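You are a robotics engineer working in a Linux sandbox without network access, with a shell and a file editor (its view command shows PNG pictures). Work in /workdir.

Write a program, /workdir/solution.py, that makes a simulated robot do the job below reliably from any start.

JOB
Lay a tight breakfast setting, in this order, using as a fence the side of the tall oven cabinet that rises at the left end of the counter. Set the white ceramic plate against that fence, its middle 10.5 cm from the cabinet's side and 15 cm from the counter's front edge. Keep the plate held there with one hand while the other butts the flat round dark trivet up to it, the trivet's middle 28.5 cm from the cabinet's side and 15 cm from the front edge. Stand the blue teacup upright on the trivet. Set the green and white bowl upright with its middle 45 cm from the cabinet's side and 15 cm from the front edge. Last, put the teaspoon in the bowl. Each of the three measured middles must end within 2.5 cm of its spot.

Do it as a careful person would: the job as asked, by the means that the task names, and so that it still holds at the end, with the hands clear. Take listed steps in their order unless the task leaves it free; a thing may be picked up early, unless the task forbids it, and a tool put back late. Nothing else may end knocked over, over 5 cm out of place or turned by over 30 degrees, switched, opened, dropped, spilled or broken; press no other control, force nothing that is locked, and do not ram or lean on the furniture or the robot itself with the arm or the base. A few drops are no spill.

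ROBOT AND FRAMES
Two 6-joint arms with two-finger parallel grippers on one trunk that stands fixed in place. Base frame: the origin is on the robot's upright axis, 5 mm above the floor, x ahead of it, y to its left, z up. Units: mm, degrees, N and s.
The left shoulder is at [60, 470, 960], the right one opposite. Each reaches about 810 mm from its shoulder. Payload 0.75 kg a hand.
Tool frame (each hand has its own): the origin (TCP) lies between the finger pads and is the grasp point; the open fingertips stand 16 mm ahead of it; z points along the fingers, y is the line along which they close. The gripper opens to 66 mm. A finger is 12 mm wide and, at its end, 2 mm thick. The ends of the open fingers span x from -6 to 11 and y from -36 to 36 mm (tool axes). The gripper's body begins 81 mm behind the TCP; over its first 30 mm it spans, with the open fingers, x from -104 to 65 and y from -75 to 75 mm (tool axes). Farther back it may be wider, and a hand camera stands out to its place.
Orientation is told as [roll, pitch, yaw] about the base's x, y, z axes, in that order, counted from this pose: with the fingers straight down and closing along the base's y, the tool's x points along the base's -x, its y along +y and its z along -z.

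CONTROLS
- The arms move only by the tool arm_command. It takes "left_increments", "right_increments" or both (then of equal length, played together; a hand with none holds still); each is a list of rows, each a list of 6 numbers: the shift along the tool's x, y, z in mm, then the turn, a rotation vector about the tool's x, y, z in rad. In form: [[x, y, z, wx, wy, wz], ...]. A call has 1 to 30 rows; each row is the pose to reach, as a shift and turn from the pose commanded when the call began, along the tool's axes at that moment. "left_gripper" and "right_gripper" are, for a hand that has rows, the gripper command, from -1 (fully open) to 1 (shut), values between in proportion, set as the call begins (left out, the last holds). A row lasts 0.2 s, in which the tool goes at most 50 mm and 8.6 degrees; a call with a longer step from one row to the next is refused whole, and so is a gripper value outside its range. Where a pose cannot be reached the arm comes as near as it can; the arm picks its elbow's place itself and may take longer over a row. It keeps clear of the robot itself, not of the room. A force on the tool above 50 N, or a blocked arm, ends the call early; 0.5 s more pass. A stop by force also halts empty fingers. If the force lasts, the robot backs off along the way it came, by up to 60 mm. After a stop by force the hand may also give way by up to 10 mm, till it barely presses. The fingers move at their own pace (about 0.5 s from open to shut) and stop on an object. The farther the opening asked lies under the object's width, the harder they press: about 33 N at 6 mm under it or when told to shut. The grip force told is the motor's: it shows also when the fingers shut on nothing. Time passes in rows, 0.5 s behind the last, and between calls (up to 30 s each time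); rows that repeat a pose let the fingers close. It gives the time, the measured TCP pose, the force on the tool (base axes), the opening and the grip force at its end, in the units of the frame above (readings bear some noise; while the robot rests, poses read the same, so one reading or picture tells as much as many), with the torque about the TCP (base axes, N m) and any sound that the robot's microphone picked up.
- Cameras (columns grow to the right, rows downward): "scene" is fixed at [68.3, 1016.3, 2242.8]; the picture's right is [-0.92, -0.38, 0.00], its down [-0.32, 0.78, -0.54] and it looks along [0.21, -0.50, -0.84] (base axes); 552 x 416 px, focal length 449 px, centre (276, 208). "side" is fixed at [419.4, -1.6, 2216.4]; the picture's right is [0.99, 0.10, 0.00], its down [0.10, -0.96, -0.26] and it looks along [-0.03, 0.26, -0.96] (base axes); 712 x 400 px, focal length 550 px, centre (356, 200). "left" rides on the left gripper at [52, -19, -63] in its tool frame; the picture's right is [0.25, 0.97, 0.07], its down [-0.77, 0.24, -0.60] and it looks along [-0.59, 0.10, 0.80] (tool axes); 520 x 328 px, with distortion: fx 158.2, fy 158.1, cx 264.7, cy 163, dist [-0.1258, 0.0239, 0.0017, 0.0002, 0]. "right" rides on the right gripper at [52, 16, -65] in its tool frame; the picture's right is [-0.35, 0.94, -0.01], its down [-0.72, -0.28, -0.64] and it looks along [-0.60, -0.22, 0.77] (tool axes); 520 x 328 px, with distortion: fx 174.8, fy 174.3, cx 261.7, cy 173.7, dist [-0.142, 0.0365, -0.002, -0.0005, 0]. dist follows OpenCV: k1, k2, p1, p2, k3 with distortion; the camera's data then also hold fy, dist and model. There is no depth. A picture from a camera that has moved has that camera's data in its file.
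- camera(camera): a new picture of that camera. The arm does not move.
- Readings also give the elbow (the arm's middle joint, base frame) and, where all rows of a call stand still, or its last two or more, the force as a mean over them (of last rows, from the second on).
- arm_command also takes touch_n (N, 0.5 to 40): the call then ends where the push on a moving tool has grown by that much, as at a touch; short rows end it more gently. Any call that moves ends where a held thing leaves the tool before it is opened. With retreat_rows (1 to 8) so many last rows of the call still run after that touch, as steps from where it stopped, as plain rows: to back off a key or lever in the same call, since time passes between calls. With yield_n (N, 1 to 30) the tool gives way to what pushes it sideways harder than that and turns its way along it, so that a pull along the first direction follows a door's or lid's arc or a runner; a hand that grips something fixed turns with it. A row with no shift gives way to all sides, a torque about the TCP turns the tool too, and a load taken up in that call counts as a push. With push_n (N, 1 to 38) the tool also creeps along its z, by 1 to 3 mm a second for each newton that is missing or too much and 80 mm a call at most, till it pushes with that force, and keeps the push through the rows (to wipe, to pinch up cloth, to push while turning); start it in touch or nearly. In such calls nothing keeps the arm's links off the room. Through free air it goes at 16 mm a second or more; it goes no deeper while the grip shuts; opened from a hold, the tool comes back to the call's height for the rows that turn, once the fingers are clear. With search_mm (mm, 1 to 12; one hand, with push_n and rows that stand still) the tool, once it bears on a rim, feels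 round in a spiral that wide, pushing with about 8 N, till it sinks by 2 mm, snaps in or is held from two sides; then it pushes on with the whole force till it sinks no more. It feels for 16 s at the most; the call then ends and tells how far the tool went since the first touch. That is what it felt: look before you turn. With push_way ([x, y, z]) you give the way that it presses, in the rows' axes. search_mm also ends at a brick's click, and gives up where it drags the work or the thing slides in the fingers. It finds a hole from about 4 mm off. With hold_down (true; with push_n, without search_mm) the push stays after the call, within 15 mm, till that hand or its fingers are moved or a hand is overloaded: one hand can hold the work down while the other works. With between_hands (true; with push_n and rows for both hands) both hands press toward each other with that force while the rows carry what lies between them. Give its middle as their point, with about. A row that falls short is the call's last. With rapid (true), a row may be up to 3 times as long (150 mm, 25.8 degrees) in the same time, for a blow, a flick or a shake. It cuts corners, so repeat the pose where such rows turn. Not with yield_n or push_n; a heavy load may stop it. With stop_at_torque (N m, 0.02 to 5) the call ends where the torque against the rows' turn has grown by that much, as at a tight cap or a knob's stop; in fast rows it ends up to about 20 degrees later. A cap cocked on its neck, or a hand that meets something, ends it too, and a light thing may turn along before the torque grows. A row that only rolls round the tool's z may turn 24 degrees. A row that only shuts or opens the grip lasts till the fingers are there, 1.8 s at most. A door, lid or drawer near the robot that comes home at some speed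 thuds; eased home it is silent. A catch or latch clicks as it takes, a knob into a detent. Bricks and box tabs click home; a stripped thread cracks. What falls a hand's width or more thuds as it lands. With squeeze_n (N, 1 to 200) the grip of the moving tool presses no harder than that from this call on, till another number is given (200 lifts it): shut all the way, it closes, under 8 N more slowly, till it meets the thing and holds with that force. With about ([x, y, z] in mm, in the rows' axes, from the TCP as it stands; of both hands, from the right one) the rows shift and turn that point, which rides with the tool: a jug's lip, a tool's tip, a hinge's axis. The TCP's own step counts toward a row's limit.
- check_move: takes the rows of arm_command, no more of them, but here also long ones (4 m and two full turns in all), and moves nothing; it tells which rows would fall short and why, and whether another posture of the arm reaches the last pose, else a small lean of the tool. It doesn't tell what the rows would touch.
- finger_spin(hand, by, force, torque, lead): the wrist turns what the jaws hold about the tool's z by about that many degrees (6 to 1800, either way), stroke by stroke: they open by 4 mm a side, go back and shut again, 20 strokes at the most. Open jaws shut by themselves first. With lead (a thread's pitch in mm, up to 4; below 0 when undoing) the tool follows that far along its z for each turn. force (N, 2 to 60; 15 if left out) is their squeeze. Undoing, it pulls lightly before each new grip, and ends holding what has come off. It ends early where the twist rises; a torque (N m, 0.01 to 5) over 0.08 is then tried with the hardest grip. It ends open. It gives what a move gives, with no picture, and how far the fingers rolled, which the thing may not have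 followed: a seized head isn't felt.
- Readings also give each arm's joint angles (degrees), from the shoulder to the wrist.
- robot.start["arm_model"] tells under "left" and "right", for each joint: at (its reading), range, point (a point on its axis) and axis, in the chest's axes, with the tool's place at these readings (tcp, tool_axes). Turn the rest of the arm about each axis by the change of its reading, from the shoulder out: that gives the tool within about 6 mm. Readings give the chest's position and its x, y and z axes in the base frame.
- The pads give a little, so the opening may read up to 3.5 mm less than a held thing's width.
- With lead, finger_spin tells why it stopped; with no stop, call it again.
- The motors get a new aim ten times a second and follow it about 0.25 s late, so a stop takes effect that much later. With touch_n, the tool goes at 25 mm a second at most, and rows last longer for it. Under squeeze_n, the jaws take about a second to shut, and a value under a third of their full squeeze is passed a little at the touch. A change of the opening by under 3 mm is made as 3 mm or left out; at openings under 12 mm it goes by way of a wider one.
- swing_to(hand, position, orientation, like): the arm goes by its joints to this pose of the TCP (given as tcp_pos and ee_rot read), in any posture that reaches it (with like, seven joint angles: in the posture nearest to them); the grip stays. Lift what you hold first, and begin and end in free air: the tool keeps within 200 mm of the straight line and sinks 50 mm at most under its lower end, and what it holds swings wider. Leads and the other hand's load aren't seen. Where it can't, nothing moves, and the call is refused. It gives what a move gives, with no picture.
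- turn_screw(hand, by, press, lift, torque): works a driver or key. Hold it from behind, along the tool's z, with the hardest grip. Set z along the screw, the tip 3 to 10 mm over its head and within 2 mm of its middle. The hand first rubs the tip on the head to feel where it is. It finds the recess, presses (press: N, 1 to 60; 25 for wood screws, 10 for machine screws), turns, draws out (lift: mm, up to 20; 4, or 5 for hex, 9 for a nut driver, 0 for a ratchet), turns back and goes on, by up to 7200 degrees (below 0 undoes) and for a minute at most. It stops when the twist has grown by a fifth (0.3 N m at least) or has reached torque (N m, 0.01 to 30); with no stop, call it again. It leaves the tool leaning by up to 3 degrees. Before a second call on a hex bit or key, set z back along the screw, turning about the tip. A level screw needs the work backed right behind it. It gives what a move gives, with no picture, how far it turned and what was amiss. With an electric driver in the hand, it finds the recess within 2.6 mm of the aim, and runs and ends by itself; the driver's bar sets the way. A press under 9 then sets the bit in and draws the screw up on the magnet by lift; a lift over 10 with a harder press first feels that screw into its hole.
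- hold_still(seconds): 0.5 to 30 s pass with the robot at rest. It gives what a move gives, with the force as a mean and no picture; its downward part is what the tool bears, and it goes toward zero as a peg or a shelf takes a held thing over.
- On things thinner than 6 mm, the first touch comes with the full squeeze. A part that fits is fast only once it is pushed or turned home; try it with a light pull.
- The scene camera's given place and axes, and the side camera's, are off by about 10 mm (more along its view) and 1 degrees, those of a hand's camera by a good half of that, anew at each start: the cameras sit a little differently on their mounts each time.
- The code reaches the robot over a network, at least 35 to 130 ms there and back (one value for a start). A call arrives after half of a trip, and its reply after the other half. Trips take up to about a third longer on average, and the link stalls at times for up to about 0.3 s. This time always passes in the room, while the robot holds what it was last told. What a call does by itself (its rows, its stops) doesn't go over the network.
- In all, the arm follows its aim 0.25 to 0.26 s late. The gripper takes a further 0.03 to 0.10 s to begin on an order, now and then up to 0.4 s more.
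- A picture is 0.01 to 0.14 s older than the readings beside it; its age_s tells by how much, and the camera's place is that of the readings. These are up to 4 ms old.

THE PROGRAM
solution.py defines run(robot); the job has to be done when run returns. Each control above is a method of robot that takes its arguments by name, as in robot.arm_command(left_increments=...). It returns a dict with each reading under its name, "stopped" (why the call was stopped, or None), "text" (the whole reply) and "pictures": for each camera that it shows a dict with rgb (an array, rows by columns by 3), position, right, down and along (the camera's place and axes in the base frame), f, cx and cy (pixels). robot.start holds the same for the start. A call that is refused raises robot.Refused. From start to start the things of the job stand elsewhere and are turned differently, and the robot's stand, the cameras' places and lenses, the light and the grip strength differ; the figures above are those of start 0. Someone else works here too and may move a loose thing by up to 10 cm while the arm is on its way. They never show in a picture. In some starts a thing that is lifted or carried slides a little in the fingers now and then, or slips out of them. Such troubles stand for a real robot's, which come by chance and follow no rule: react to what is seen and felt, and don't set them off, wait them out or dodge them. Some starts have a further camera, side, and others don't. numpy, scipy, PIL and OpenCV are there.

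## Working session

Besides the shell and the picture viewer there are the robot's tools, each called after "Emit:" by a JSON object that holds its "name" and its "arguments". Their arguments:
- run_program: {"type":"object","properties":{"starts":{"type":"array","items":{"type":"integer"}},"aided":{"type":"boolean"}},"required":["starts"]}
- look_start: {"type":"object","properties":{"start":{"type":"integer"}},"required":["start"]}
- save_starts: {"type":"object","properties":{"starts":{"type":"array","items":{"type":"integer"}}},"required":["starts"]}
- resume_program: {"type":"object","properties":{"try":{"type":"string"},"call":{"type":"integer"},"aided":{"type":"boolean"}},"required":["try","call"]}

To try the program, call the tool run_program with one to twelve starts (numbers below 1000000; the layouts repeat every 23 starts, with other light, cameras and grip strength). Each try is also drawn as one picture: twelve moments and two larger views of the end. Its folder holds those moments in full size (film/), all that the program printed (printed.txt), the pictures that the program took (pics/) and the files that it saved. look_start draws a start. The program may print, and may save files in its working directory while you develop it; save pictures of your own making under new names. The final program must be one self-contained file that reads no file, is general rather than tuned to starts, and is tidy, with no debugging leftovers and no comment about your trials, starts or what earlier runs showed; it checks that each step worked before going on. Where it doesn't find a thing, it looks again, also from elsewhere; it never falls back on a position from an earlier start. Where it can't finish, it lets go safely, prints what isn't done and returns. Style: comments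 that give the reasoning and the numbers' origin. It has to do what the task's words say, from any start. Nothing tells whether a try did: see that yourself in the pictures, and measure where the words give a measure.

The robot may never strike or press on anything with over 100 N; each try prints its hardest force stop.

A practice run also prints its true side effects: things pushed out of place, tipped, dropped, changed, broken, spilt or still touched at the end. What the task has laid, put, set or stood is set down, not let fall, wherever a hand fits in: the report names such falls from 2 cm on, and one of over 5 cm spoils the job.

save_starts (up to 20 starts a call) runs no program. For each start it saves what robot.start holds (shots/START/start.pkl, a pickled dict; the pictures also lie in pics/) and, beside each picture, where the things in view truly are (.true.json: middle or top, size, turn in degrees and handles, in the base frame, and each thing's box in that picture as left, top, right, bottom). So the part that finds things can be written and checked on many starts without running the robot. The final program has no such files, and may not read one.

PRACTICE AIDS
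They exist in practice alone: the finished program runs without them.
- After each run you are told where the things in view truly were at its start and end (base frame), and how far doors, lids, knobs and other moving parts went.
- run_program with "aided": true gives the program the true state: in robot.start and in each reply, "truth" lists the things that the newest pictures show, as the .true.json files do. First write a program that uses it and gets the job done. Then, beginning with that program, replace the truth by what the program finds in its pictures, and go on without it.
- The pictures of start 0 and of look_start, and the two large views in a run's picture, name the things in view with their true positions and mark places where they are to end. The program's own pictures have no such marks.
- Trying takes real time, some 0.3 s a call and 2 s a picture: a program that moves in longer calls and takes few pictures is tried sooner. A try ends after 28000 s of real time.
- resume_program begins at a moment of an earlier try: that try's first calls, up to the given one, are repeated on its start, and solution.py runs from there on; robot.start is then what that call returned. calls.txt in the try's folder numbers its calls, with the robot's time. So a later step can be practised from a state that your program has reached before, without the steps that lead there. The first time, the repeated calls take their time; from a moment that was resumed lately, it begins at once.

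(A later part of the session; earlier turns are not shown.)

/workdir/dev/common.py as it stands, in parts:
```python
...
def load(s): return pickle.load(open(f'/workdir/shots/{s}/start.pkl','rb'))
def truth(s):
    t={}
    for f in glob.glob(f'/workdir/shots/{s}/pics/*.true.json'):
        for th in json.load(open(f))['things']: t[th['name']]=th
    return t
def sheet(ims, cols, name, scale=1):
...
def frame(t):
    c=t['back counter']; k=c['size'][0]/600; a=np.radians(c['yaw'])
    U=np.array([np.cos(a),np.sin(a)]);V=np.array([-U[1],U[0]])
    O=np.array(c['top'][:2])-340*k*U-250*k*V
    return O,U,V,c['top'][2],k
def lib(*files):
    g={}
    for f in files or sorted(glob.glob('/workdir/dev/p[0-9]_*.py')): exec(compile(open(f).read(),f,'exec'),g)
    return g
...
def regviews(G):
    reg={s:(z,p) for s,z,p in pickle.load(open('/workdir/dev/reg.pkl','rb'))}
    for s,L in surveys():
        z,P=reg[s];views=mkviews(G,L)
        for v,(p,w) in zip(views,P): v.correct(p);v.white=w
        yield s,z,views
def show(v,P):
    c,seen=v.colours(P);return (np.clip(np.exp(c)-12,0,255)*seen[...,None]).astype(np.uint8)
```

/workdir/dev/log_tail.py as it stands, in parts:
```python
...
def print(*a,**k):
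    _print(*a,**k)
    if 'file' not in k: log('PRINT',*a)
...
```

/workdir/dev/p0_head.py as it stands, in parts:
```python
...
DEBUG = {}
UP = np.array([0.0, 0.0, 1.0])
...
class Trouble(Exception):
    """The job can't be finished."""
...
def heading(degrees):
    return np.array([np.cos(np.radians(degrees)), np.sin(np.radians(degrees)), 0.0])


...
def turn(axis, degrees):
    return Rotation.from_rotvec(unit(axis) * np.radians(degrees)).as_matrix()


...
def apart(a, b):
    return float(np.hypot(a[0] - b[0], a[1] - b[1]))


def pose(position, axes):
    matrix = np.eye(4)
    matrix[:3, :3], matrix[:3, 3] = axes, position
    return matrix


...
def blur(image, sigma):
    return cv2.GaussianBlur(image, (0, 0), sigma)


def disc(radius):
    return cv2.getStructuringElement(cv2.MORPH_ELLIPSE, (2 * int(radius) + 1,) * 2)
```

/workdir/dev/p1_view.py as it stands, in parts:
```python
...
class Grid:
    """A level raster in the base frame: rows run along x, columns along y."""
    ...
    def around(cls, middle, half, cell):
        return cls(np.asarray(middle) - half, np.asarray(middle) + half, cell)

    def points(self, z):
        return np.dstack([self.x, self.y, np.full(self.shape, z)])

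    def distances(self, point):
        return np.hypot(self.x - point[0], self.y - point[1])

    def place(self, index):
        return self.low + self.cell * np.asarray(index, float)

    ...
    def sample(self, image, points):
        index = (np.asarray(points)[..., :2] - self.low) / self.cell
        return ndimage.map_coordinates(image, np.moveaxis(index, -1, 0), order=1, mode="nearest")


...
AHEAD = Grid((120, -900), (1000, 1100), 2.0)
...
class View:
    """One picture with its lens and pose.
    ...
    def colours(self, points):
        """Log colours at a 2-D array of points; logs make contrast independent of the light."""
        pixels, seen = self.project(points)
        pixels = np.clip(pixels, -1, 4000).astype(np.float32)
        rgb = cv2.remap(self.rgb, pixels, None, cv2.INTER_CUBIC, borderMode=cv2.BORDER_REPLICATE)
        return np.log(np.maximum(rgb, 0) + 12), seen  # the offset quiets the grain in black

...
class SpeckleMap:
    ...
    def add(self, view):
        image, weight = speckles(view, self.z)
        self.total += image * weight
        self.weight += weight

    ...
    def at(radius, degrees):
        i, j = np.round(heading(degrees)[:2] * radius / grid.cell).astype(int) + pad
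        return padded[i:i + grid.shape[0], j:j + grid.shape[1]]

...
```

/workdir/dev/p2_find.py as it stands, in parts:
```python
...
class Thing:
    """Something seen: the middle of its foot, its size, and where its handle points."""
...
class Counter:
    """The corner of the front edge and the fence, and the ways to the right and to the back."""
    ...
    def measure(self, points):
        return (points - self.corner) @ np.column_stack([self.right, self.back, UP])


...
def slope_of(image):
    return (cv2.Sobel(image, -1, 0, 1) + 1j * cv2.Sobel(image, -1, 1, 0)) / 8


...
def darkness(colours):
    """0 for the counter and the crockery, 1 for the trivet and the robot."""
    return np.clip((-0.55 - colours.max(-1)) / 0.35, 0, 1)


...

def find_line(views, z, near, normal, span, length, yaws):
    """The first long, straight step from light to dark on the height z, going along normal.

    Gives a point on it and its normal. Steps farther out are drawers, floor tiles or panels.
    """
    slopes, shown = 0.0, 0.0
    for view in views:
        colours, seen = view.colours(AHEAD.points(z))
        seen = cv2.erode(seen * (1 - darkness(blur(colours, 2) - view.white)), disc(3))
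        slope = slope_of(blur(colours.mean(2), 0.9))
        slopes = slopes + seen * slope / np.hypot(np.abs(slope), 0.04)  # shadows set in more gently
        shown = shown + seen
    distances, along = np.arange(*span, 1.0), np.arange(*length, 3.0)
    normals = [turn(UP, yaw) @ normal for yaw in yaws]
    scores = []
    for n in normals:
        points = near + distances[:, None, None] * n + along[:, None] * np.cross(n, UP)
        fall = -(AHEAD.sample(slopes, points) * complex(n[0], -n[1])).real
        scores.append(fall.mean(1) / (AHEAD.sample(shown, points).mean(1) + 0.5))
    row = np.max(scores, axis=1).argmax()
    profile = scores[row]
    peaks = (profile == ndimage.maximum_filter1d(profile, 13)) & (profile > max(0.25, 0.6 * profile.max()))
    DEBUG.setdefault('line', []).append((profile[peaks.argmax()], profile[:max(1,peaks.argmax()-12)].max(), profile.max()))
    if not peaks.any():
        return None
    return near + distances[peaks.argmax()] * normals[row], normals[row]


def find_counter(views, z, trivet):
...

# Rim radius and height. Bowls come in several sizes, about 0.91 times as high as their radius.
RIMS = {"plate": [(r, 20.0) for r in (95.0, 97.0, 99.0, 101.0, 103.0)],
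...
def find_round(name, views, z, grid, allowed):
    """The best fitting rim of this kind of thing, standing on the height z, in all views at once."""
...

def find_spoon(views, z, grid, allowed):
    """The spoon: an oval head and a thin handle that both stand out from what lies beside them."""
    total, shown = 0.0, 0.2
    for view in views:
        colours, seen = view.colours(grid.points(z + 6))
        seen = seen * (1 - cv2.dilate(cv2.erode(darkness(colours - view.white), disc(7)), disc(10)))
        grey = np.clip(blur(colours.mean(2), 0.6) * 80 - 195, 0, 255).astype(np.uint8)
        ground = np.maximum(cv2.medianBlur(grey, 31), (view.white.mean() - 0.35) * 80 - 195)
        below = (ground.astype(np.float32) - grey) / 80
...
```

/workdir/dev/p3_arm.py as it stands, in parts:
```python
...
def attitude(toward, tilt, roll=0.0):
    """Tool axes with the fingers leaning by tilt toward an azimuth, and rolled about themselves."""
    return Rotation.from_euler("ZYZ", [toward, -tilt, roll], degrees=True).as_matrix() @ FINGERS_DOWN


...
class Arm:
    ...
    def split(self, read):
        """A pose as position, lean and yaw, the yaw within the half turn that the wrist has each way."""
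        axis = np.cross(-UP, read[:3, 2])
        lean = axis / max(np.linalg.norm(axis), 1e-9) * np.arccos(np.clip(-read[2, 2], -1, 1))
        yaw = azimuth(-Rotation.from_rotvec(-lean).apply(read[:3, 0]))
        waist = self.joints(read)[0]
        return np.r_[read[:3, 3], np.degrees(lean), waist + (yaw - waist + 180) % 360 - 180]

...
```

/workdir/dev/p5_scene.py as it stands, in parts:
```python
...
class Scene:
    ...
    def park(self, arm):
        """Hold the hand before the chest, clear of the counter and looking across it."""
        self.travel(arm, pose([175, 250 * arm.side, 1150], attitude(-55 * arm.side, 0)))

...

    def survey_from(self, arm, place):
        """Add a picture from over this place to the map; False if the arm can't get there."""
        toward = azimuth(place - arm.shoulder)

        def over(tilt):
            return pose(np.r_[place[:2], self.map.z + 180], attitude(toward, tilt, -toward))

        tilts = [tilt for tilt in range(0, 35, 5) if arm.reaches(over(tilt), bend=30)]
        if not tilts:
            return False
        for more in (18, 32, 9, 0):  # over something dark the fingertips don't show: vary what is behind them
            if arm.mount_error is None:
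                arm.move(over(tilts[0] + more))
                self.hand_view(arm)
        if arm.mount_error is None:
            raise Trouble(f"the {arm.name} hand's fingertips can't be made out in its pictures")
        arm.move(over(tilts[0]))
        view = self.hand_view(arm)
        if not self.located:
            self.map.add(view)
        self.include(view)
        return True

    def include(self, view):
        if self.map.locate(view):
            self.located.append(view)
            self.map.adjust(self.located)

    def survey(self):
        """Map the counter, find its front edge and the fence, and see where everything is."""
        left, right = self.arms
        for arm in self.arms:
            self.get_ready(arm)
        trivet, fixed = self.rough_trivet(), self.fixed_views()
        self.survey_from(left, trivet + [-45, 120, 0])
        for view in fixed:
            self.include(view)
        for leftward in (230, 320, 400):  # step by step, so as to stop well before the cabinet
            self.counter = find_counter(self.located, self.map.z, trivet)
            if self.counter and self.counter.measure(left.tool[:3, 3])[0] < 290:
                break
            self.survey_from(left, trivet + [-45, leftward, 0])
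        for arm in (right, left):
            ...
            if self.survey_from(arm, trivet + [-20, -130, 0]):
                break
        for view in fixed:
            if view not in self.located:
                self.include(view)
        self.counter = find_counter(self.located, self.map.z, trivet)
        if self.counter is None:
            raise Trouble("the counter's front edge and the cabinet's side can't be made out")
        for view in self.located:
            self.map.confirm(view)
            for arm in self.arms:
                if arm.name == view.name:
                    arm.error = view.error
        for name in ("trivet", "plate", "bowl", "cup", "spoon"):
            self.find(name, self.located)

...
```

View /workdir/runs/014_start1/film.png

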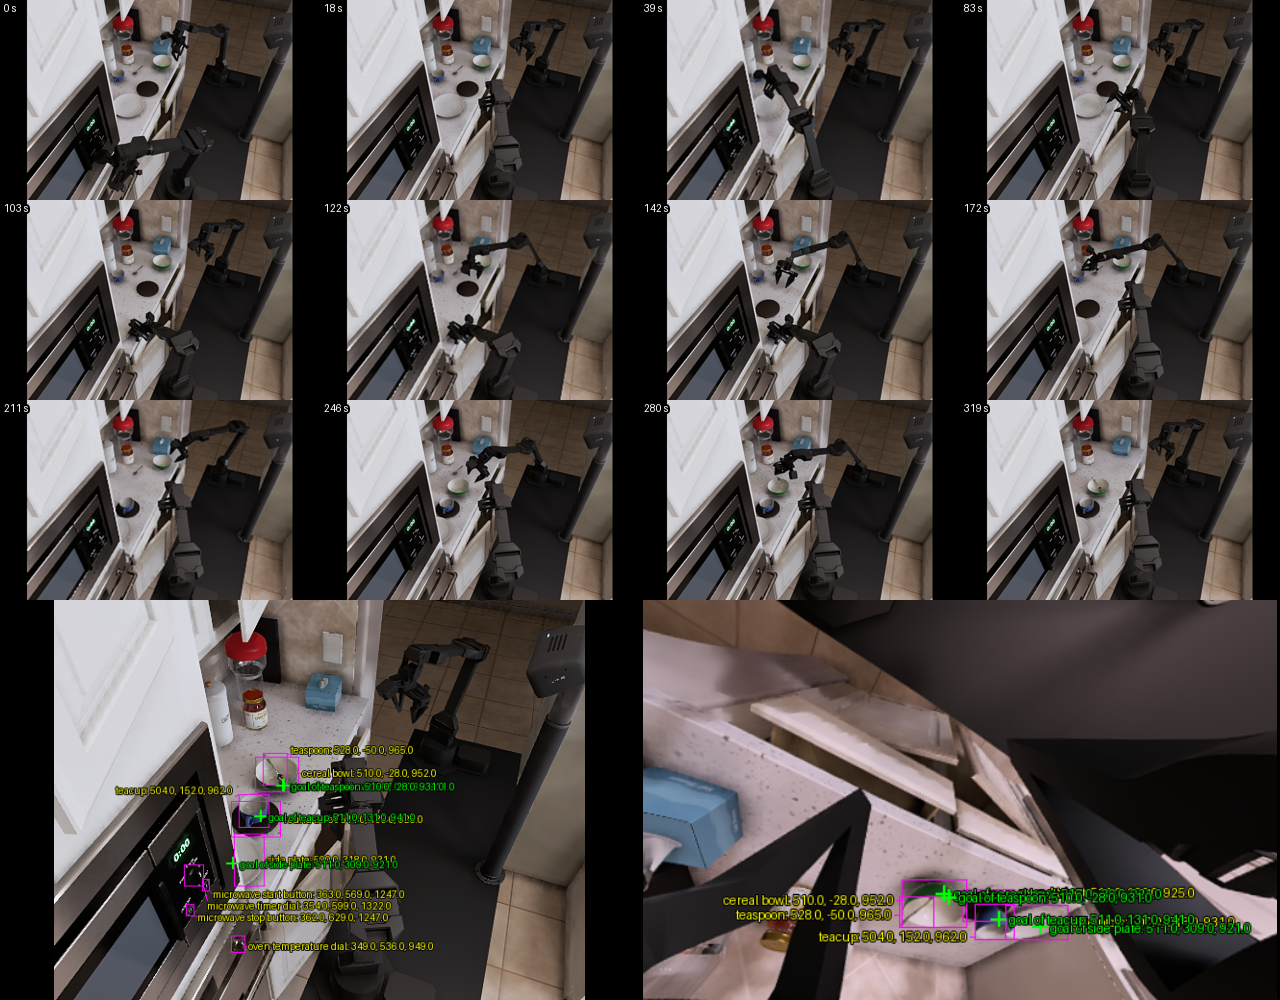

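```bash
cd /workdir/runs; cat 014_start12/log.txt | head -14| cut -c1-150; tail -45 014_start1/log.txt | cut -c1-190 | sed 's/ J \[.*\] o/ o/'
```

```text
   #1 mv l [ 150.  642. 1190.] miss [-1.5 -3.8  2.5  0.9 -0.6  0.2] J [-62 -26   0  89   0 116 -62] o 66.0
   #2 mv l [ 150.  642. 1130.] miss [-1.6 -0.6  0.  -0.2 -0.   0.6] J [ -63  -30    0  104    0  106 -142] o 66.0
   #3 mv l [ 175.  470. 1130.] miss [-1.1  0.2  0.4  0.5 -0.4 -0.4] J [  1 -44   0 112  -1 112 -80] o 66.0
   #4 mv l [ 175.  250. 1150.] miss [ 3.1  0.8 -2.5  1.1 -0.1  0.4] J [ 62 -18   0  92  -1 107   7] o 66.0
   #5 grip l (66.0,) {} 66.0 [ 178.  251. 1148.]
   #6 mv r [ 175. -250. 1150.] miss [-3.  -4.3  2.4  0.2 -0.5 -0.3] J [ 63 -20   0  92   0 107   8] o 66.0
   #7 grip r (66.0,) {} 66.0 [ 172. -254. 1152.]
   #10 mv l [ 175.  250. 1150.] miss [ 1.7 -0.2 -2.2  0.9 -0.2  0.2] J [ 63 -18   0  92  -1 107   8] o 66.0
   #13 mv r [ 175. -250. 1150.] miss [ 0.7  0.9  1.  -0.1 -0.4 -0.2] J [ 63 -18   0  91   0 107   8] o 66.0
  locate side 0 [0. 0. 0. 0. 0. 0.]
  locate scene 0 [0. 0. 0. 0. 0. 0.]
Traceback (most recent call last):
  File "solution.py", line 1372, in run
    try: _run(Spy(robot))
PRINT The setting is laid.
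cpu
60.303228239999996
plate TRUE [ 96. 139.] z[ 0. 20.] tilt 0 yaw -88.0
trivet TRUE [281. 147.] z[-2. 10.] tilt 0 yaw -98.0
cup TRUE [275. 142.] z[10. 72.] tilt 0 yaw 100.0
bowl TRUE [442. 143.] z[ 0. 63.] tilt 0 yaw 100.0
spoon TRUE [464. 161.] z[-1. 89.] tilt 38 yaw 156.0
```

```bash
cd /workdir/runs; for d in 014_start2 014_start16; do grep -B3 -A0 "SPOON\|spoon NO" $d/log.txt | grep -v "locate\|^--" | cut -c1-200 | sed 's/ J \[.*\] o/ o/; s/find bowl.*SPOON//'; done; cd ../dev; cat >> common.py <<'E'
def recs(G,d):
    R=pickle.load(open(f'/workdir/runs/{d}/rec.pkl','rb'))
    for r in R:
        vs=[]
        for x in r['views']:
            v=G['View'].__new__(G['View']);v.__dict__.update(x);v.rgb=v.rgb.astype(np.float32);vs.append(v)
        r['views']=vs;r['counter']=G['Counter'](**r['counter'])
    return R
E
python3 - <<'E'
from common import *
G=lib();globals().update(G)
ims=[]
for d in('014_start1','014_start2','014_start16'):
    R=recs(G,d);sp=[r for r in R if r['name']=='spoon'][-1];b=R[-1]['found']['place']
    row=[show(v,Grid.around(b,130,1.0).points(b[2]+35))[::-1,::-1] for v in sp['views'][:1]+R[-1]['views']]
    ims+=row+[row[0]*0]*(4-len(row))
sheet(ims,4,'v/a.png')
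R=recs(G,'014_start1');r=R[0];O,U,V,z,k=frame(r['truth']);print(r['z']-z,r['counter'].corner[:2]-O)
g=Grid(O+[-100,-600],O+[120,60],1.0);ims=[]
for v in r['views']:
    im=show(v,g.points(r['z'])).copy();m=r['counter'].measure(g.points(z));im[(abs(m[...,1])<.5)&(g.y%40<12)]=(255,0,0);ims.append(im[::-1,::-1]);print(v.name,v.error,v.pose[:3,3])
sheet(ims,2,'v/b.png')
E
```

```text
   #171 grip r (0,) {'squeeze': 32} 4.7 [629. 289.  17.]
   #172 mv r [629. 284. 111.] miss [ 1.5  1.7  3.3  0.6 -0.5 -0.1] o 4.7
   TRUE [631. 285.] z[ 86. 122.] tilt 19 yaw 169.0
   #177 mv r [442. 177. 136.] miss [-2.8  0.1  2.1 -0.   0.3 -0. ] o 4.7
   TRUE [446. 175.] z[ 89. 169.] tilt 30 yaw -146.0
   #184 mv r [442. 177.  86.] miss [ 1.9  0.7 -2.2  0.2  0.  -0. ] o 4.7
   #185 mv r [442. 177.  61.] miss [ 0.9  0.1  2.4  0.3 -0.3 -0.1] o 4.7
   TRUE [442. 178.] z[13. 94.] tilt 31 yaw -146.0
   #169 grip l (0,) {'squeeze': 32} 5.2 [622. 301.  18.]
   #170 mv l [620. 298. 114.] miss [ 2.2  1.6 -4.3  0.8  0.6  0.2] o 5.2
   TRUE [612. 296.] z[ 83. 113.] tilt 18 yaw 80.0
   #175 mv l [470. 164. 142.] miss [-8.2  6.2  3.5  0.3 -0.5 -0.2] o 5.2
   TRUE [457. 150.] z[ 91. 170.] tilt 28 yaw 125.0
   #182 mv l [470. 164.  89.] miss [-1.7  0.6 -3.7  0.3  0.5 -0.4] o 5.2
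   #183 mv l [470. 164.  64.] miss [-0.6 -0.7  0.7  0.2  0.2 -0.5] o 5.2
   TRUE [467. 160.] z[11. 91.] tilt 28 yaw 125.0
   #190 mv l [449. 117. 172.] miss [-0.4  0.9  1.1 -0.1 -0.2 -0.1] o 30.4
   #191 grip l (66.0,) {} 66.0 [448. 116. 174.]
  find spoon NO 0.29 r65.0 [468. 149.  47.] -34 TRUE [473. 165.] z[ 2. 91.] tilt 33 yaw 125.0 
-3.271910716351499 [-9.9  2.8]
left [-0.5 -1.6 -0.8 -0.3 -0.4 -1.5] [ 383.1   33.4 1130. ]
side [ 3.5 -3.1  5.6 -0.6  0.1  0.4] [ 240.2 -126.8 2086.6]
scene [-1.1 -0.1 -1.3  0.3  0.3 -0.6] [ -45.5  979.4 2045.3]
left [-0.8 -0.8 -0.7 -0.7  0.  -1.7] [ 391.4  127.3 1149.8]
right [ 0.9  2.9  0.8  2.4 -0.8  0.7] [ 429.7 -202.9 1161. ]
```

View /workdir/dev/v/a.png

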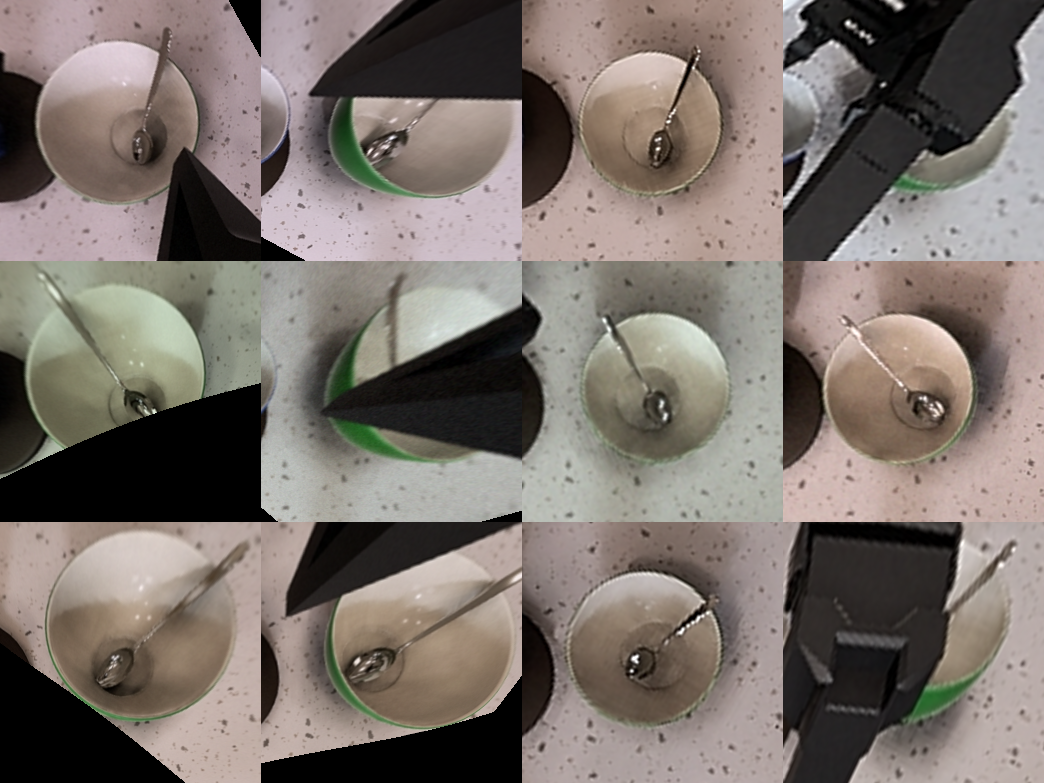

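View /workdir/dev/v/b.png

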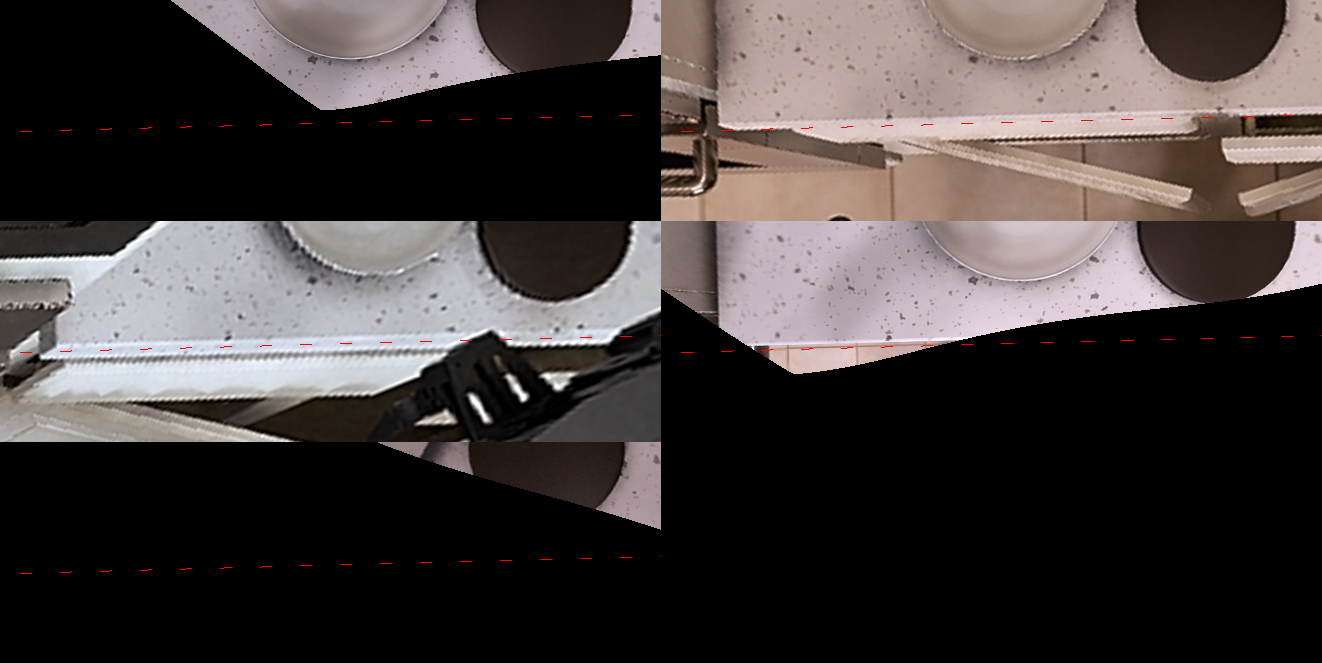

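```bash
cd /workdir/dev; cat > t27.py <<'E'
from common import *
G=lib();globals().update(G)
def aligned(views,z,t):
    O,U,V,tz,k=frame(t);C=Counter(np.r_[O,z],np.r_[U,0],np.r_[V,0]);a=[];b=[]
    for n,m in(('plate','side plate'),('trivet','round trivet'),('bowl','cereal bowl')):
        p=np.array(t[m]['centre'][:2],float);g=Grid.around(p,150,2.);f=find_round(n,views,z,g,g.distances(p)<30);a.append(p[0]+1j*p[1]);b.append(f.place[0]+1j*f.place[1])
    a=np.array(a);b=np.array(b);r=((b-b.mean())*np.conj(a-a.mean())).sum()/(abs(a-a.mean())**2).sum()
    o=(O[0]+1j*O[1]-a.mean())*r+b.mean();R=turn(UP,np.degrees(np.angle(r)))
    return Counter(np.array([o.real,o.imag,z]),R@C.right,R@C.back),abs(r)
def allsurveys():
    for s,z,views in regviews(G): yield s,z,views,{**truth(s%23),**truth(s)}
    for d in sorted(glob.glob('/workdir/runs/01[3-9]_*')):
        R=recs(G,d.split('/')[-1])
        if R: yield d.split('/')[-1],R[0]['z'],R[0]['views'],R[0]['truth']
if __name__=='__main__':
  ims=[];out=[]
  for s,z,views,t in allsurveys():
    C,k=aligned(views,z,t);vv=np.arange(25,-45,-.5);P=np.array([[C.at(u,v) for u in range(30,750,4)] for v in vv]);cols=[]
    for v in sorted(views,key=lambda v:v.name not in('left','right')):
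        c,seen=v.colours(P);ok=seen.all(0)&(darkness(c[:30]-v.white).max(0)<.1)
        if ok.sum()<15: continue
        m=np.exp(np.median((c-c[5:30].mean(0))[:,ok],1))*170;cols+=[m]*14+[m*0+[0,255*v.on_hand,255*(v.name=='side')]]*2
    im=np.clip(np.stack(cols,1),0,255).astype(np.uint8);im[50,::4]=(255,0,0);ims.append(im)
    f=find_counter(views,z,np.array(t['round trivet']['centre']));print(s,round(k,3),C.measure(f.at(0,150))[0].round(1),C.measure(f.at(100,0))[1].round(1),C.measure(f.at(450,0))[1].round(1))
    out.append((s,z,[v.__dict__ for v in views],t,C.__dict__))
  sheet(ims,8,'v/a.png',1.5);pickle.dump(out,open('surv.pkl','wb'))
E
python3 t27.py
```

```text
0 0.993 -1.4 -0.3 0.9
19 1.006 -0.0 3.6 2.6
33 1.001 -3.9 1.3 1.5
11 0.99 -1.8 -4.4 -3.6
13 1.004 0.5 -1.9 -6.2
14 1.006 -0.2 1.5 3.2
16 1.016 3.1 0.8 -4.5
18 1.001 -1.9 -4.3 -5.6
2 0.996 -3.9 2.6 2.0
35 1.008 1.8 -0.6 0.9
4 1.009 0.3 -2.9 -3.1
5 0.993 3.2 -4.6 -2.8
6 0.996 -2.3 2.2 1.3
7 1.007 0.8 -2.2 -0.3
8 0.993 -5.6 0.6 4.7
013_start10 1.004 0.7 0.1 -3.4
013_start7 1.006 2.7 -4.3 -4.0
014_start1 1.009 -1.1 -9.5 -9.5
014_start16 1.011 1.0 -0.1 -4.0
014_start2 0.995 -0.6 -0.2 -2.4
```

View /workdir/dev/v/a.png

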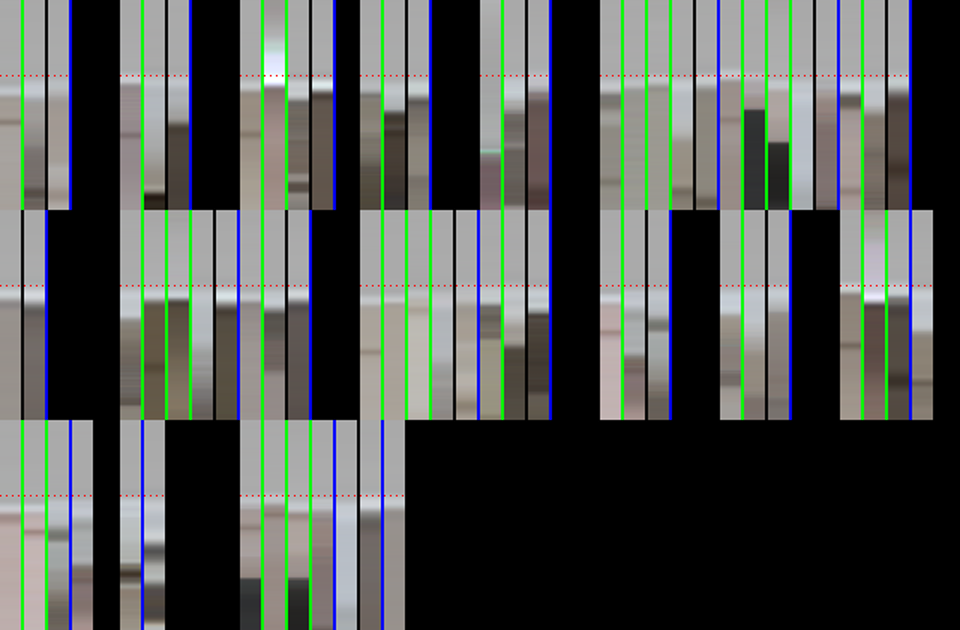

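```bash
cd /workdir/dev; python3 - <<'E'
s=open('p2_find.py').read()
a=s.index('def find_line');b=s.index('# Rim radius')
s=s[:a]+'''def find_line(slopes, shown, near, normal, span, length, yaws):
    """The first long, straight rise in brightness along normal: a point on it and its own normal.

    Lines farther out are drawers, floor tiles or panels.
    """
    distances, along = np.arange(*span, 1.0), np.arange(*length, 3.0)
    normals = [turn(UP, yaw) @ normal for yaw in np.arange(-yaws, yaws + 0.1, 0.25)]
    scores = []
    for n in normals:
        points = near + distances[:, None, None] * n + along[:, None] * np.cross(n, UP)
        rise = (AHEAD.sample(slopes, points) * complex(n[0], -n[1])).real
        scores.append(rise.mean(1) / (AHEAD.sample(shown, points).mean(1) + 0.5))
    row = np.max(scores, axis=1).argmax()
    profile = scores[row]
    peaks = (profile == ndimage.maximum_filter1d(profile, 13)) & (profile > max(0.12, 0.5 * profile.max()))
    DEBUG.setdefault('line', []).append((profile[peaks.argmax()], profile[:max(1,peaks.argmax()-12)].max(), profile.max()))
    return (near + distances[peaks.argmax()] * normals[row], normals[row]) if peaks.any() else None


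def find_counter(views, z, trivet):
    """The front edge is where its light chamfer begins; the fence where the top turns dark."""
    slopes, shown = np.zeros(AHEAD.shape, complex), np.zeros(AHEAD.shape)
    for view in views:
        colours, seen = view.colours(AHEAD.points(z))
        seen = cv2.erode(seen * (1 - darkness(blur(colours, 2) - view.white)), disc(ER))
        slope = slope_of(blur(colours.mean(2), 0.9))
        slopes += seen * slope / np.hypot(np.abs(slope), SOFT)  # shadows set in more gently
        shown += seen
    edge = find_line(slopes, shown, np.r_[trivet[:2], z], heading(180), (0, 260), (-250, 450), 14)
    if edge is None:
        return None
    back = -edge[1]
    fence = find_line(-slopes, shown, edge[0], np.cross(UP, back), (200, 750), (0, 330), 1)
    return fence and Counter(fence[0], np.cross(back, UP), back)


ER=3;SOFT=.04
'''+s[b:]
open('p2_find.py','w').write(s)
E
cat > t28.py <<'E'
from common import *
G=lib();globals().update(G)
def survs():
    for s,z,vs,t,C in pickle.load(open('surv.pkl','rb')):
        views=[]
        for x in vs: v=View.__new__(View);v.__dict__.update(x);views.append(v)
        yield s,z,views,t,Counter(**C)
if __name__=='__main__':
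  import sys;G['ER']=int(sys.argv[1]);G['SOFT']=float(sys.argv[2])
  for s,z,views,t,C in survs():
    o=[]
    for vs in(views,[v for v in views if v.name!='side'],[v for v in views if v.on_hand]):
        DEBUG['line']=[];f=find_counter(vs,z,np.array(t['round trivet']['centre']))
        o.append((f"{C.measure(f.at(0,150))[0]:3.0f} {C.measure(f.at(100,0))[1]:3.0f} {C.measure(f.at(450,0))[1]:3.0f}" if f else 'NONE')+' '+str((np.array(DEBUG['line'])*100).astype(int).ravel()))
    print(str(s)[-8:],*o,sep=' | ')
E
python3 t28.py 2 .03
```

```text
0 |  -1  -0   3 [48 17 48 56 30 56] |   0  -0   3 [42 18 42 47 17 47] |  -0  66  69 [14  0 27 71 26 71]
19 |   2  52  51 [22 15 43 71 40 71] |   3  71  70 [14  0 27 57 26 57] |   6  48  40 [16  8 25 57 26 57]
33 |  -3   2   3 [47 18 47 76 43 76] |   8   2   3 [37 16 37 42 28 67] |  -3  47  53 [15  8 30 62 28 62]
11 |  25  62  64 [28 10 49 33 17 60] |  24  64  66 [27 11 37 25 13 41] |  26  54  82 [14  1 28 24  7 33]
13 |  11   3   1 [45 16 45 38 34 72] |   1   2  -0 [36 14 43 67 30 67] |   7  51  33 [15  3 22 43 22 43]
14 |   1   2   4 [50 22 50 80 39 80] |   1   2   4 [43 21 43 77 34 77] |   2  45  47 [20 16 36 73 30 73]
16 |  28   4   0 [48 19 48 29 18 48] |  29   4  -0 [41 18 41 27 11 41] |   4  47  45 [18 13 29 68 29 68]
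18 |  -2   3   3 [53 18 53 74 34 74] |  -1   2   2 [55 19 55 66 32 66] |  23   2   2 [37 18 37 22  7 45]
2 |  -3   2   3 [56 14 56 78 41 78] |  11   3   4 [44 13 51 36 27 72] |   7  58  20 [20 11 20 34 25 34]
35 |   3   3   3 [55 18 55 74 39 74] |  16   4   6 [47 17 47 34 28 65] |   3   4   6 [44 17 44 43 19 43]
4 |   0   1   3 [50 20 50 74 37 74] |  15   1   3 [38 19 54 34 25 66] |   4  49  32 [20 10 20 44 28 44]
5 |   3  -0   3 [48 14 48 67 28 67] |   4  -0   3 [41 16 41 63 20 63] |   4  -1   2 [34 15 34 73 24 73]
6 |  -1   3   2 [48 14 48 78 30 78] |   1  -1  -5 [30 14 45 75 27 75] |  -1   6   6 [33 14 33 66 23 66]
7 |  18  -2   0 [59 25 59 42 28 74] |  18  -2   0 [50 25 52 35 26 67] |  13  64  66 [18  3 28 28 21 48]
8 |  -3   2   5 [65 23 65 78 34 78] |  -2   2   5 [58 24 58 73 29 73] |  -2  51  54 [22 15 41 63 27 63]
_start10 |   2   3   1 [49 22 49 72 33 72] |  27  49  34 [29 14 41 30 17 45] |   4  50  48 [22 12 37 39 19 39]
3_start7 |   4  -1   1 [56 24 56 77 38 77] |   4  -1   1 [50 23 52 74 32 74] |   3  48  52 [20 17 36 62 26 62]
4_start1 |   1   1   2 [58 20 58 60 40 60] |   3   6   7 [47 20 47 38 28 38] |  37  59  60 [15  5 30 20  6 38]
_start16 |  35   2  -0 [51 18 51 25 11 50] |  35   2  -0 [43 18 43 23 10 43] |   2  50  48 [19 14 34 66 29 66]
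4_start2 |  -1   3   3 [60 12 60 75 43 75] |  13   3   0 [43 11 51 37 25 65] |  32  63  20 [13  7 13 15  9 29]
```

```bash
cd /workdir/dev; python3 - <<'E'
s=open('p2_find.py').read()
s=s.replace('''    row = np.max(scores, axis=1).argmax()
''','''    scores = scores - np.maximum(ndimage.grey_opening(scores, (1, 15)), 0)  # shadows set in more gently
    row = np.max(scores, axis=1).argmax()
''').replace("max(0.12, 0.5 * profile.max())","max(0.15, 0.5 * profile.max())")
s=s.replace("SOFT)  # shadows set in more gently","SOFT)")
s=s.replace('''    edge = find_line(slopes, shown, np.r_[trivet[:2], z], heading(180), (0, 260), (-250, 450), 14)
    if edge is None:
        return None
    back = -edge[1]
''','''    # The light band's outer end shows best, but with the front face it lies up to 15 mm too far out.
    outer = find_line(-slopes, shown, np.r_[trivet[:2], z], heading(180), (0, 260), (-250, 450), 14)
    if outer is None:
        return None
    edge = find_line(slopes, shown, *outer, (-26, 4), (-250, 450), 2) or (outer[0] - 7 * outer[1], outer[1])
    back = -edge[1]
''').replace("Counter(fence[0], np","Counter(fence[0] - 2 * back, np")
open('p2_find.py','w').write(s)
E
python3 t28.py 2 .04
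```

```text
0 |  -2   0   3 [47  7 47 41  4 41 31  8 31] |  -0  -2   1 [41  6 41 36  5 36 29  7 29] |   0  -4  -2 [45  6 45 23  6 23 45  8 45]
19 |   3  -2  -3 [28  3 28 37  3 37 33  8 33] |   3  -0  -1 [27  4 27 21  3 21 33  6 33] |   2   6   8 [39  2 39  0  0 14 32  5 32]
33 |  -4   2   3 [73  5 73 40  5 40 36 10 36] |  -3  -0   1 [62  5 62 29  5 29 34  9 34] |  -0  -4  -2 [56  4 56 15  5 15 28  7 28]
11 |  -1  -6  -4 [59  1 59 43  2 43 24  8 24] |  -0   0   2 [42  0 42 30  2 30 19  8 19] |   1  -1   1 [56  0 56 19  3 19 21  5 21]
13 |   1   1  -1 [67  5 67 35  1 35 51 10 51] |   1   3  -0 [53  5 53 27  1 27 58 10 58] |   2   0  -3 [33  4 33 15  1 15 23  6 23]
14 |   1   0   2 [61  2 61 43  5 43 43  9 43] |   2  -2  -0 [51  2 51 37  6 37 44  8 44] |  -0   0   2 [62  2 62 30  6 30 44  7 44]
16 |   1   6   3 [50  1 50 42  4 42 26 10 26] |   4   2  -2 [38  2 42 35  4 35 26  9 26] |   3   2  -2 [49  4 49 23  6 23 41  8 41]
18 |  -2  -1  -1 [69  1 69 46  1 46 42 10 42] |  -1  -2  -2 [65  3 65 49  3 49 46  8 46] |  -1   0   0 [51  2 51 31  6 31 19  7 19]
2 |  -4   2   3 [72  4 72 48  1 48 42  8 42] |  -3   1   2 [57  4 57 35  3 35 47  8 47] | NONE [ 0  0 14]
35 |   3  -1  -1 [61  5 61 47  4 47 37  9 37] |   2   1   1 [48  3 48 37  4 37 42  8 42] |   3   2   4 [63  2 63 32  1 32 23  6 23]
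4 |   1  -3  -1 [76  5 76 44  4 44 39 10 39] |   2  -3  -1 [64  5 64 33  3 33 40  9 40] |   3  -2  -0 [43  6 43  0  0 12 28  7 28]
5 |   2  -2   1 [50  3 50 42  3 42 47  8 47] |   3  -2   1 [44  2 44 35  4 35 44  6 44] |   4  -3   0 [46  3 46 28  6 28 52  6 52]
6 |  -1  -1  -2 [56  5 56 43  4 43 56 12 56] |  -1   2   1 [46  5 46 36  3 36 65 11 65] |   0   1   2 [61  4 61 26  3 26 43  8 43]
7 |   4  -4  -2 [65  6 65 54  4 54 42 13 42] |   4  -4  -2 [55  4 55 45  4 45 53 14 53] |   2   3   9 [30  2 30 17  1 17 25 11 25]
8 |  -4   0   3 [47  1 47 59  2 59 50  7 50] |  -3   0   3 [34  2 34 53  1 53 57  8 57] |  -2   0   3 [48  3 48 36  1 36 43  8 43]
_start10 |   2   1  -1 [52  3 52 42  6 42 45 11 45] |   2   1  -1 [35  2 43 33  6 33 53 11 53] |   3   4   2 [70  2 70 29  5 29 24  9 24]
3_start7 |   3  -3  -1 [60  5 60 50  6 50 47 10 47] |   4  -3  -1 [59  5 59 44  6 44 60 12 60] |   4  -3  -1 [52  5 52 29  7 29 47  8 47]
4_start1 |   0  -4  -2 [33  2 33 53  4 53 18  9 18] | NONE [42  2 42 42  4 42  3  3  9] |   6  -9 -14 [36  2 36 25  1 25 17  7 17]
_start16 |  -1   5   2 [48  2 48 45  5 45 27  9 27] |   1   2  -0 [40  1 40 38  5 38 27  8 27] |   1   1  -1 [55  3 55 27  6 27 42  6 42]
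4_start2 |  -1   1   1 [72  7 72 53  2 53 36  8 36] |  -0   2   2 [56  6 56 38  1 38 40  8 40] | NONE [ 0  0 11]
```

```bash
cd /workdir/dev; python3 - <<'E'
s=open('p2_find.py').read()
s=s.replace("scores - np.maximum(ndimage.grey_opening(scores, (1, 15)), 0)  #","scores - ndimage.grey_opening(scores, (1, 15)).clip(0) / 2  #").replace("0.5 * profile.max()","0.6 * profile.max()").replace("disc(ER)","disc(2)").replace("SOFT)","0.04)").replace("ER=3;SOFT=.04\n","")
s=s.replace('''def find_spoon(''','''def spoon_in_bowl(views, bowl):
    """Whether the bowl's floor shows the spoon's busy reflections; None if no view shows the floor."""
    grid, verdict = Grid.around(bowl.place, 60, 2.0), None
    points = grid.points(bowl.place[2] + 15)
    for view in views:
        colours, seen = view.colours(points)
        eye = view.pose[:3, 3]
        at_rim = eye + (points - eye) * (bowl.place[2] + bowl.height - eye[2]) / (points[..., 2:] - eye[2])
        seen &= np.linalg.norm((at_rim - bowl.place)[..., :2], axis=2) < bowl.radius - 10
        seen &= cv2.dilate(cv2.erode(darkness(colours - view.white), disc(7)), disc(12)) < 0.5  # not the robot
        seen &= grid.distances(bowl.place) < 48
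        grey = blur(colours.mean(2), 0.6)
        dark = seen & (cv2.morphologyEx(grey, cv2.MORPH_BLACKHAT, disc(9)) > 0.3)
        DEBUG.setdefault('inbowl', []).append((view.name, int(seen.sum() * 4), int(dark.sum() * 4)))
        if dark.sum() * grid.cell ** 2 > 200:  # the head covers about 900 square mm
            verdict = True
        elif verdict is None and seen[grid.distances(bowl.place) < 30].mean() > 0.8:
            verdict = False
    return verdict


def find_spoon(''')
open('p2_find.py','w').write(s)

s=open('p5_scene.py').read()
s=s.replace("def survey_from(self, arm, place):","def survey_from(self, arm, place, yaw):").replace("attitude(toward, tilt, -toward))","attitude(toward, tilt, yaw - toward))")
a=s.index("        self.survey_from(left, trivet + [-45, 120, 0])");b=s.index("        for view in self.located:\n            self.map.confirm")
s=s[:a]+'''        for arm in (right, left):  # each view overlaps those before it
            if self.survey_from(arm, trivet + [-40, -130, 0], 0):
                break
        self.park(right)
        self.survey_from(left, trivet + [-60, 120, 0], 0)
        for leftward, yaw in ((215, 45), (260, 20), (290, 60)):  # turned to the cabinet, but well short of it
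            self.survey_from(left, trivet + [-45, leftward, 0], yaw)
            for view in fixed:
                if view not in self.located:
                    self.include(view)
            self.counter = find_counter(self.located, self.map.z, trivet)
            if self.counter and len(self.located) > 3:
                break
        if self.counter is None:
            raise Trouble("the counter's front edge and the cabinet's side can't be made out")
'''+s[b:]
open('p5_scene.py','w').write(s)
E
python3 t28.py 2 .04 | cut -c1-110; python3 - <<'E'
from common import *
G=lib();globals().update(G)
for d in('014_start1','014_start2','014_start16'):
    R=recs(G,d);b=Thing(**R[-1]['found']);seen=set()
    for r in R:
        t=r['truth']
        if apart(t['cereal bowl']['centre'],b.place)<20 and r['views'][0].rgb.sum() not in seen:
            seen.add(r['views'][0].rgb.sum());DEBUG['inbowl']=[];print(d,r['name'],apart(t['teaspoon']['centre'],b.place)<50,spoon_in_bowl(r['views'],b),DEBUG['inbowl'])
E
```

```text
0 |  -1  -2   1 [48  7 48 41  6 41 43 14 43] |  -0  -2   1 [42  6 42 36  6 36 37 10 37] |   0  -4  -2 [45  6 4
19 |   2  -0  -1 [35  5 35 37  3 37 50 15 50] |   2   2   1 [27  5 27 22  5 22 44 11 44] |   2   2   3 [39  3 
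33 |  -4   2   3 [73  5 73 41  9 41 55 18 55] |  -3  -0   1 [62  5 62 30  9 30 49 18 49] |  -1  -2   0 [56  4 
11 |  -1  -6  -4 [59  1 59 43  4 43 42 16 42] |  -0   0   2 [43  0 43 30  4 30 30 11 30] |   1  -1   1 [56  0 
13 |   1   1  -1 [67  5 67 37  4 37 60 19 60] |   1   3  -0 [53  5 53 29  4 29 62 18 62] |   2   0  -3 [33  4 
14 |   1   0   2 [61  2 61 43  7 43 60 16 60] |   1   0   2 [51  2 51 37  7 37 59 13 59] |  -0   0   2 [62  2 
16 |   2   4   0 [50  1 50 42  6 42 36 16 36] |   4   2  -2 [39  2 42 35  6 35 32 15 32] |   3   2  -2 [51  4 
18 |  -3   1   1 [69  2 69 46  3 46 56 19 56] |  -1  -2  -2 [65  4 65 49  3 49 55 17 55] |  -1   0   0 [51  3 
2 |  -4   2   3 [72  4 72 49  4 49 59 18 59] |  -3   1   2 [57  4 57 37  6 37 59 18 59] | NONE [ 0  0 14]
35 |   2   1   1 [64  5 64 48  8 48 54 16 54] |   2   1   3 [52  3 52 39  6 39 53 18 53] |   3   2   4 [64  2 
4 |   1  -3  -1 [76  5 76 44  7 44 56 16 56] |   2  -3  -1 [64  5 64 33  6 33 52 16 52] |   3  -2  -0 [43  6 4
5 |   2  -2   1 [50  3 50 42  4 42 56 14 56] |   3  -2   1 [44  2 44 35  6 35 52 10 52] |   4  -3   0 [46  3 4
6 |  -1   1   0 [56  5 56 43  6 43 66 15 66] |  -0  -0  -1 [47  5 47 36  5 36 69 16 69] |   0   1   2 [61  4 6
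7 |   4  -4  -2 [65  6 65 54  4 54 57 21 57] |   4  -4  -2 [55  5 55 45  4 45 59 22 59] |   2   3   9 [30  3 3
8 |  -4   0   3 [49  4 49 59  4 59 63 16 63] |  -3   0   3 [37  4 37 53  3 53 64 15 64] |  -2   0   3 [48  4 4
_start10 |   2   1  -1 [57  3 57 42 11 42 58 18 58] |   2   4   2 [46  2 46 34 11 34 57 15 57] |   3   4   2 [
3_start7 |   3  -3  -1 [60  5 60 50  6 50 60 18 60] |   4  -3  -1 [59  5 59 44  6 44 66 20 66] |   4  -3  -1 [
4_start1 |   0  -4  -2 [34  3 34 53  4 53 38 18 38] |   2   2   3 [42  2 42 42  4 42 22 12 22] |   6  -9 -14 [
_start16 |   0   2  -0 [48  2 48 45  7 45 37 14 37] |   1   2  -0 [40  1 40 38  7 38 34 12 34] |   1   1  -1 [
4_start2 |  -1   1   1 [72  8 72 54  4 54 55 18 55] |  -0   2   2 [56  7 56 39  3 39 51 20 51] | NONE [ 0  0 1
014_start1 bowl False False [('right', 5572, 0), ('side', 5128, 0), ('scene', 3900, 4)]
014_start1 spoon False False [('right', 0, 0), ('side', 7156, 4), ('scene', 3900, 0)]
014_start1 spoon False False [('right', 0, 0), ('side', 7156, 4), ('scene', 3900, 0)]
014_start1 bowl False False [('right', 0, 0), ('side', 7156, 4), ('scene', 3900, 4)]
014_start1 bowl True True [('right', 1264, 0), ('side', 1360, 540), ('scene', 3900, 4)]
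014_start1 bowl True True [('right', 12, 0), ('side', 1900, 980), ('scene', 2708, 1520)]
014_start1 spoon True True [('right', 6988, 1536), ('side', 4132, 1452), ('scene', 3900, 1556)]
014_start1 plate True True [('left', 3440, 1184), ('side', 7156, 1412), ('scene', 148, 0)]
014_start2 bowl False True [('right', 6152, 272), ('side', 6068, 140), ('scene', 6728, 128)]
014_start2 spoon False False [('right', 0, 0), ('side', 7156, 16), ('scene', 6728, 0)]
014_start2 spoon False False [('right', 0, 0), ('side', 7156, 28), ('scene', 6728, 0)]
014_start2 bowl False False [('right', 0, 0), ('side', 7156, 32), ('scene', 6728, 0)]
014_start2 bowl True True [('right', 2908, 1524), ('side', 2156, 132), ('scene', 4848, 676)]
014_start2 bowl True True [('right', 4664, 1488), ('side', 1232, 144), ('scene', 1316, 704)]
014_start2 spoon True True [('right', 5464, 1132), ('side', 6516, 1504), ('scene', 884, 640)]
014_start2 plate True True [('left', 212, 0), ('side', 7156, 1416), ('scene', 6728, 1444)]
014_start16 bowl False False [('left', 6336, 0), ('side', 7156, 76), ('scene', 660, 0)]
014_start16 spoon False None [('left', 0, 0), ('side', 4412, 0), ('scene', 552, 0)]
014_start16 spoon False None [('left', 0, 0), ('side', 2888, 0), ('scene', 504, 0)]
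014_start16 spoon False None [('left', 0, 0), ('side', 1008, 0), ('scene', 148, 0)]
014_start16 spoon False None [('left', 0, 0), ('side', 1476, 0), ('scene', 184, 0)]
014_start16 bowl False None [('left', 0, 0), ('side', 732, 0), ('scene', 120, 0)]
014_start16 bowl True True [('left', 6436, 1836), ('side', 1176, 0), ('scene', 92, 0)]
014_start16 bowl True True [('left', 4644, 1480), ('side', 184, 0), ('scene', 116, 0)]
014_start16 spoon True True [('left', 7044, 1416), ('side', 3476, 436), ('scene', 852, 44)]
014_start16 plate True True [('left', 5980, 1188), ('side', 7156, 1288), ('scene', 56, 0)]
```

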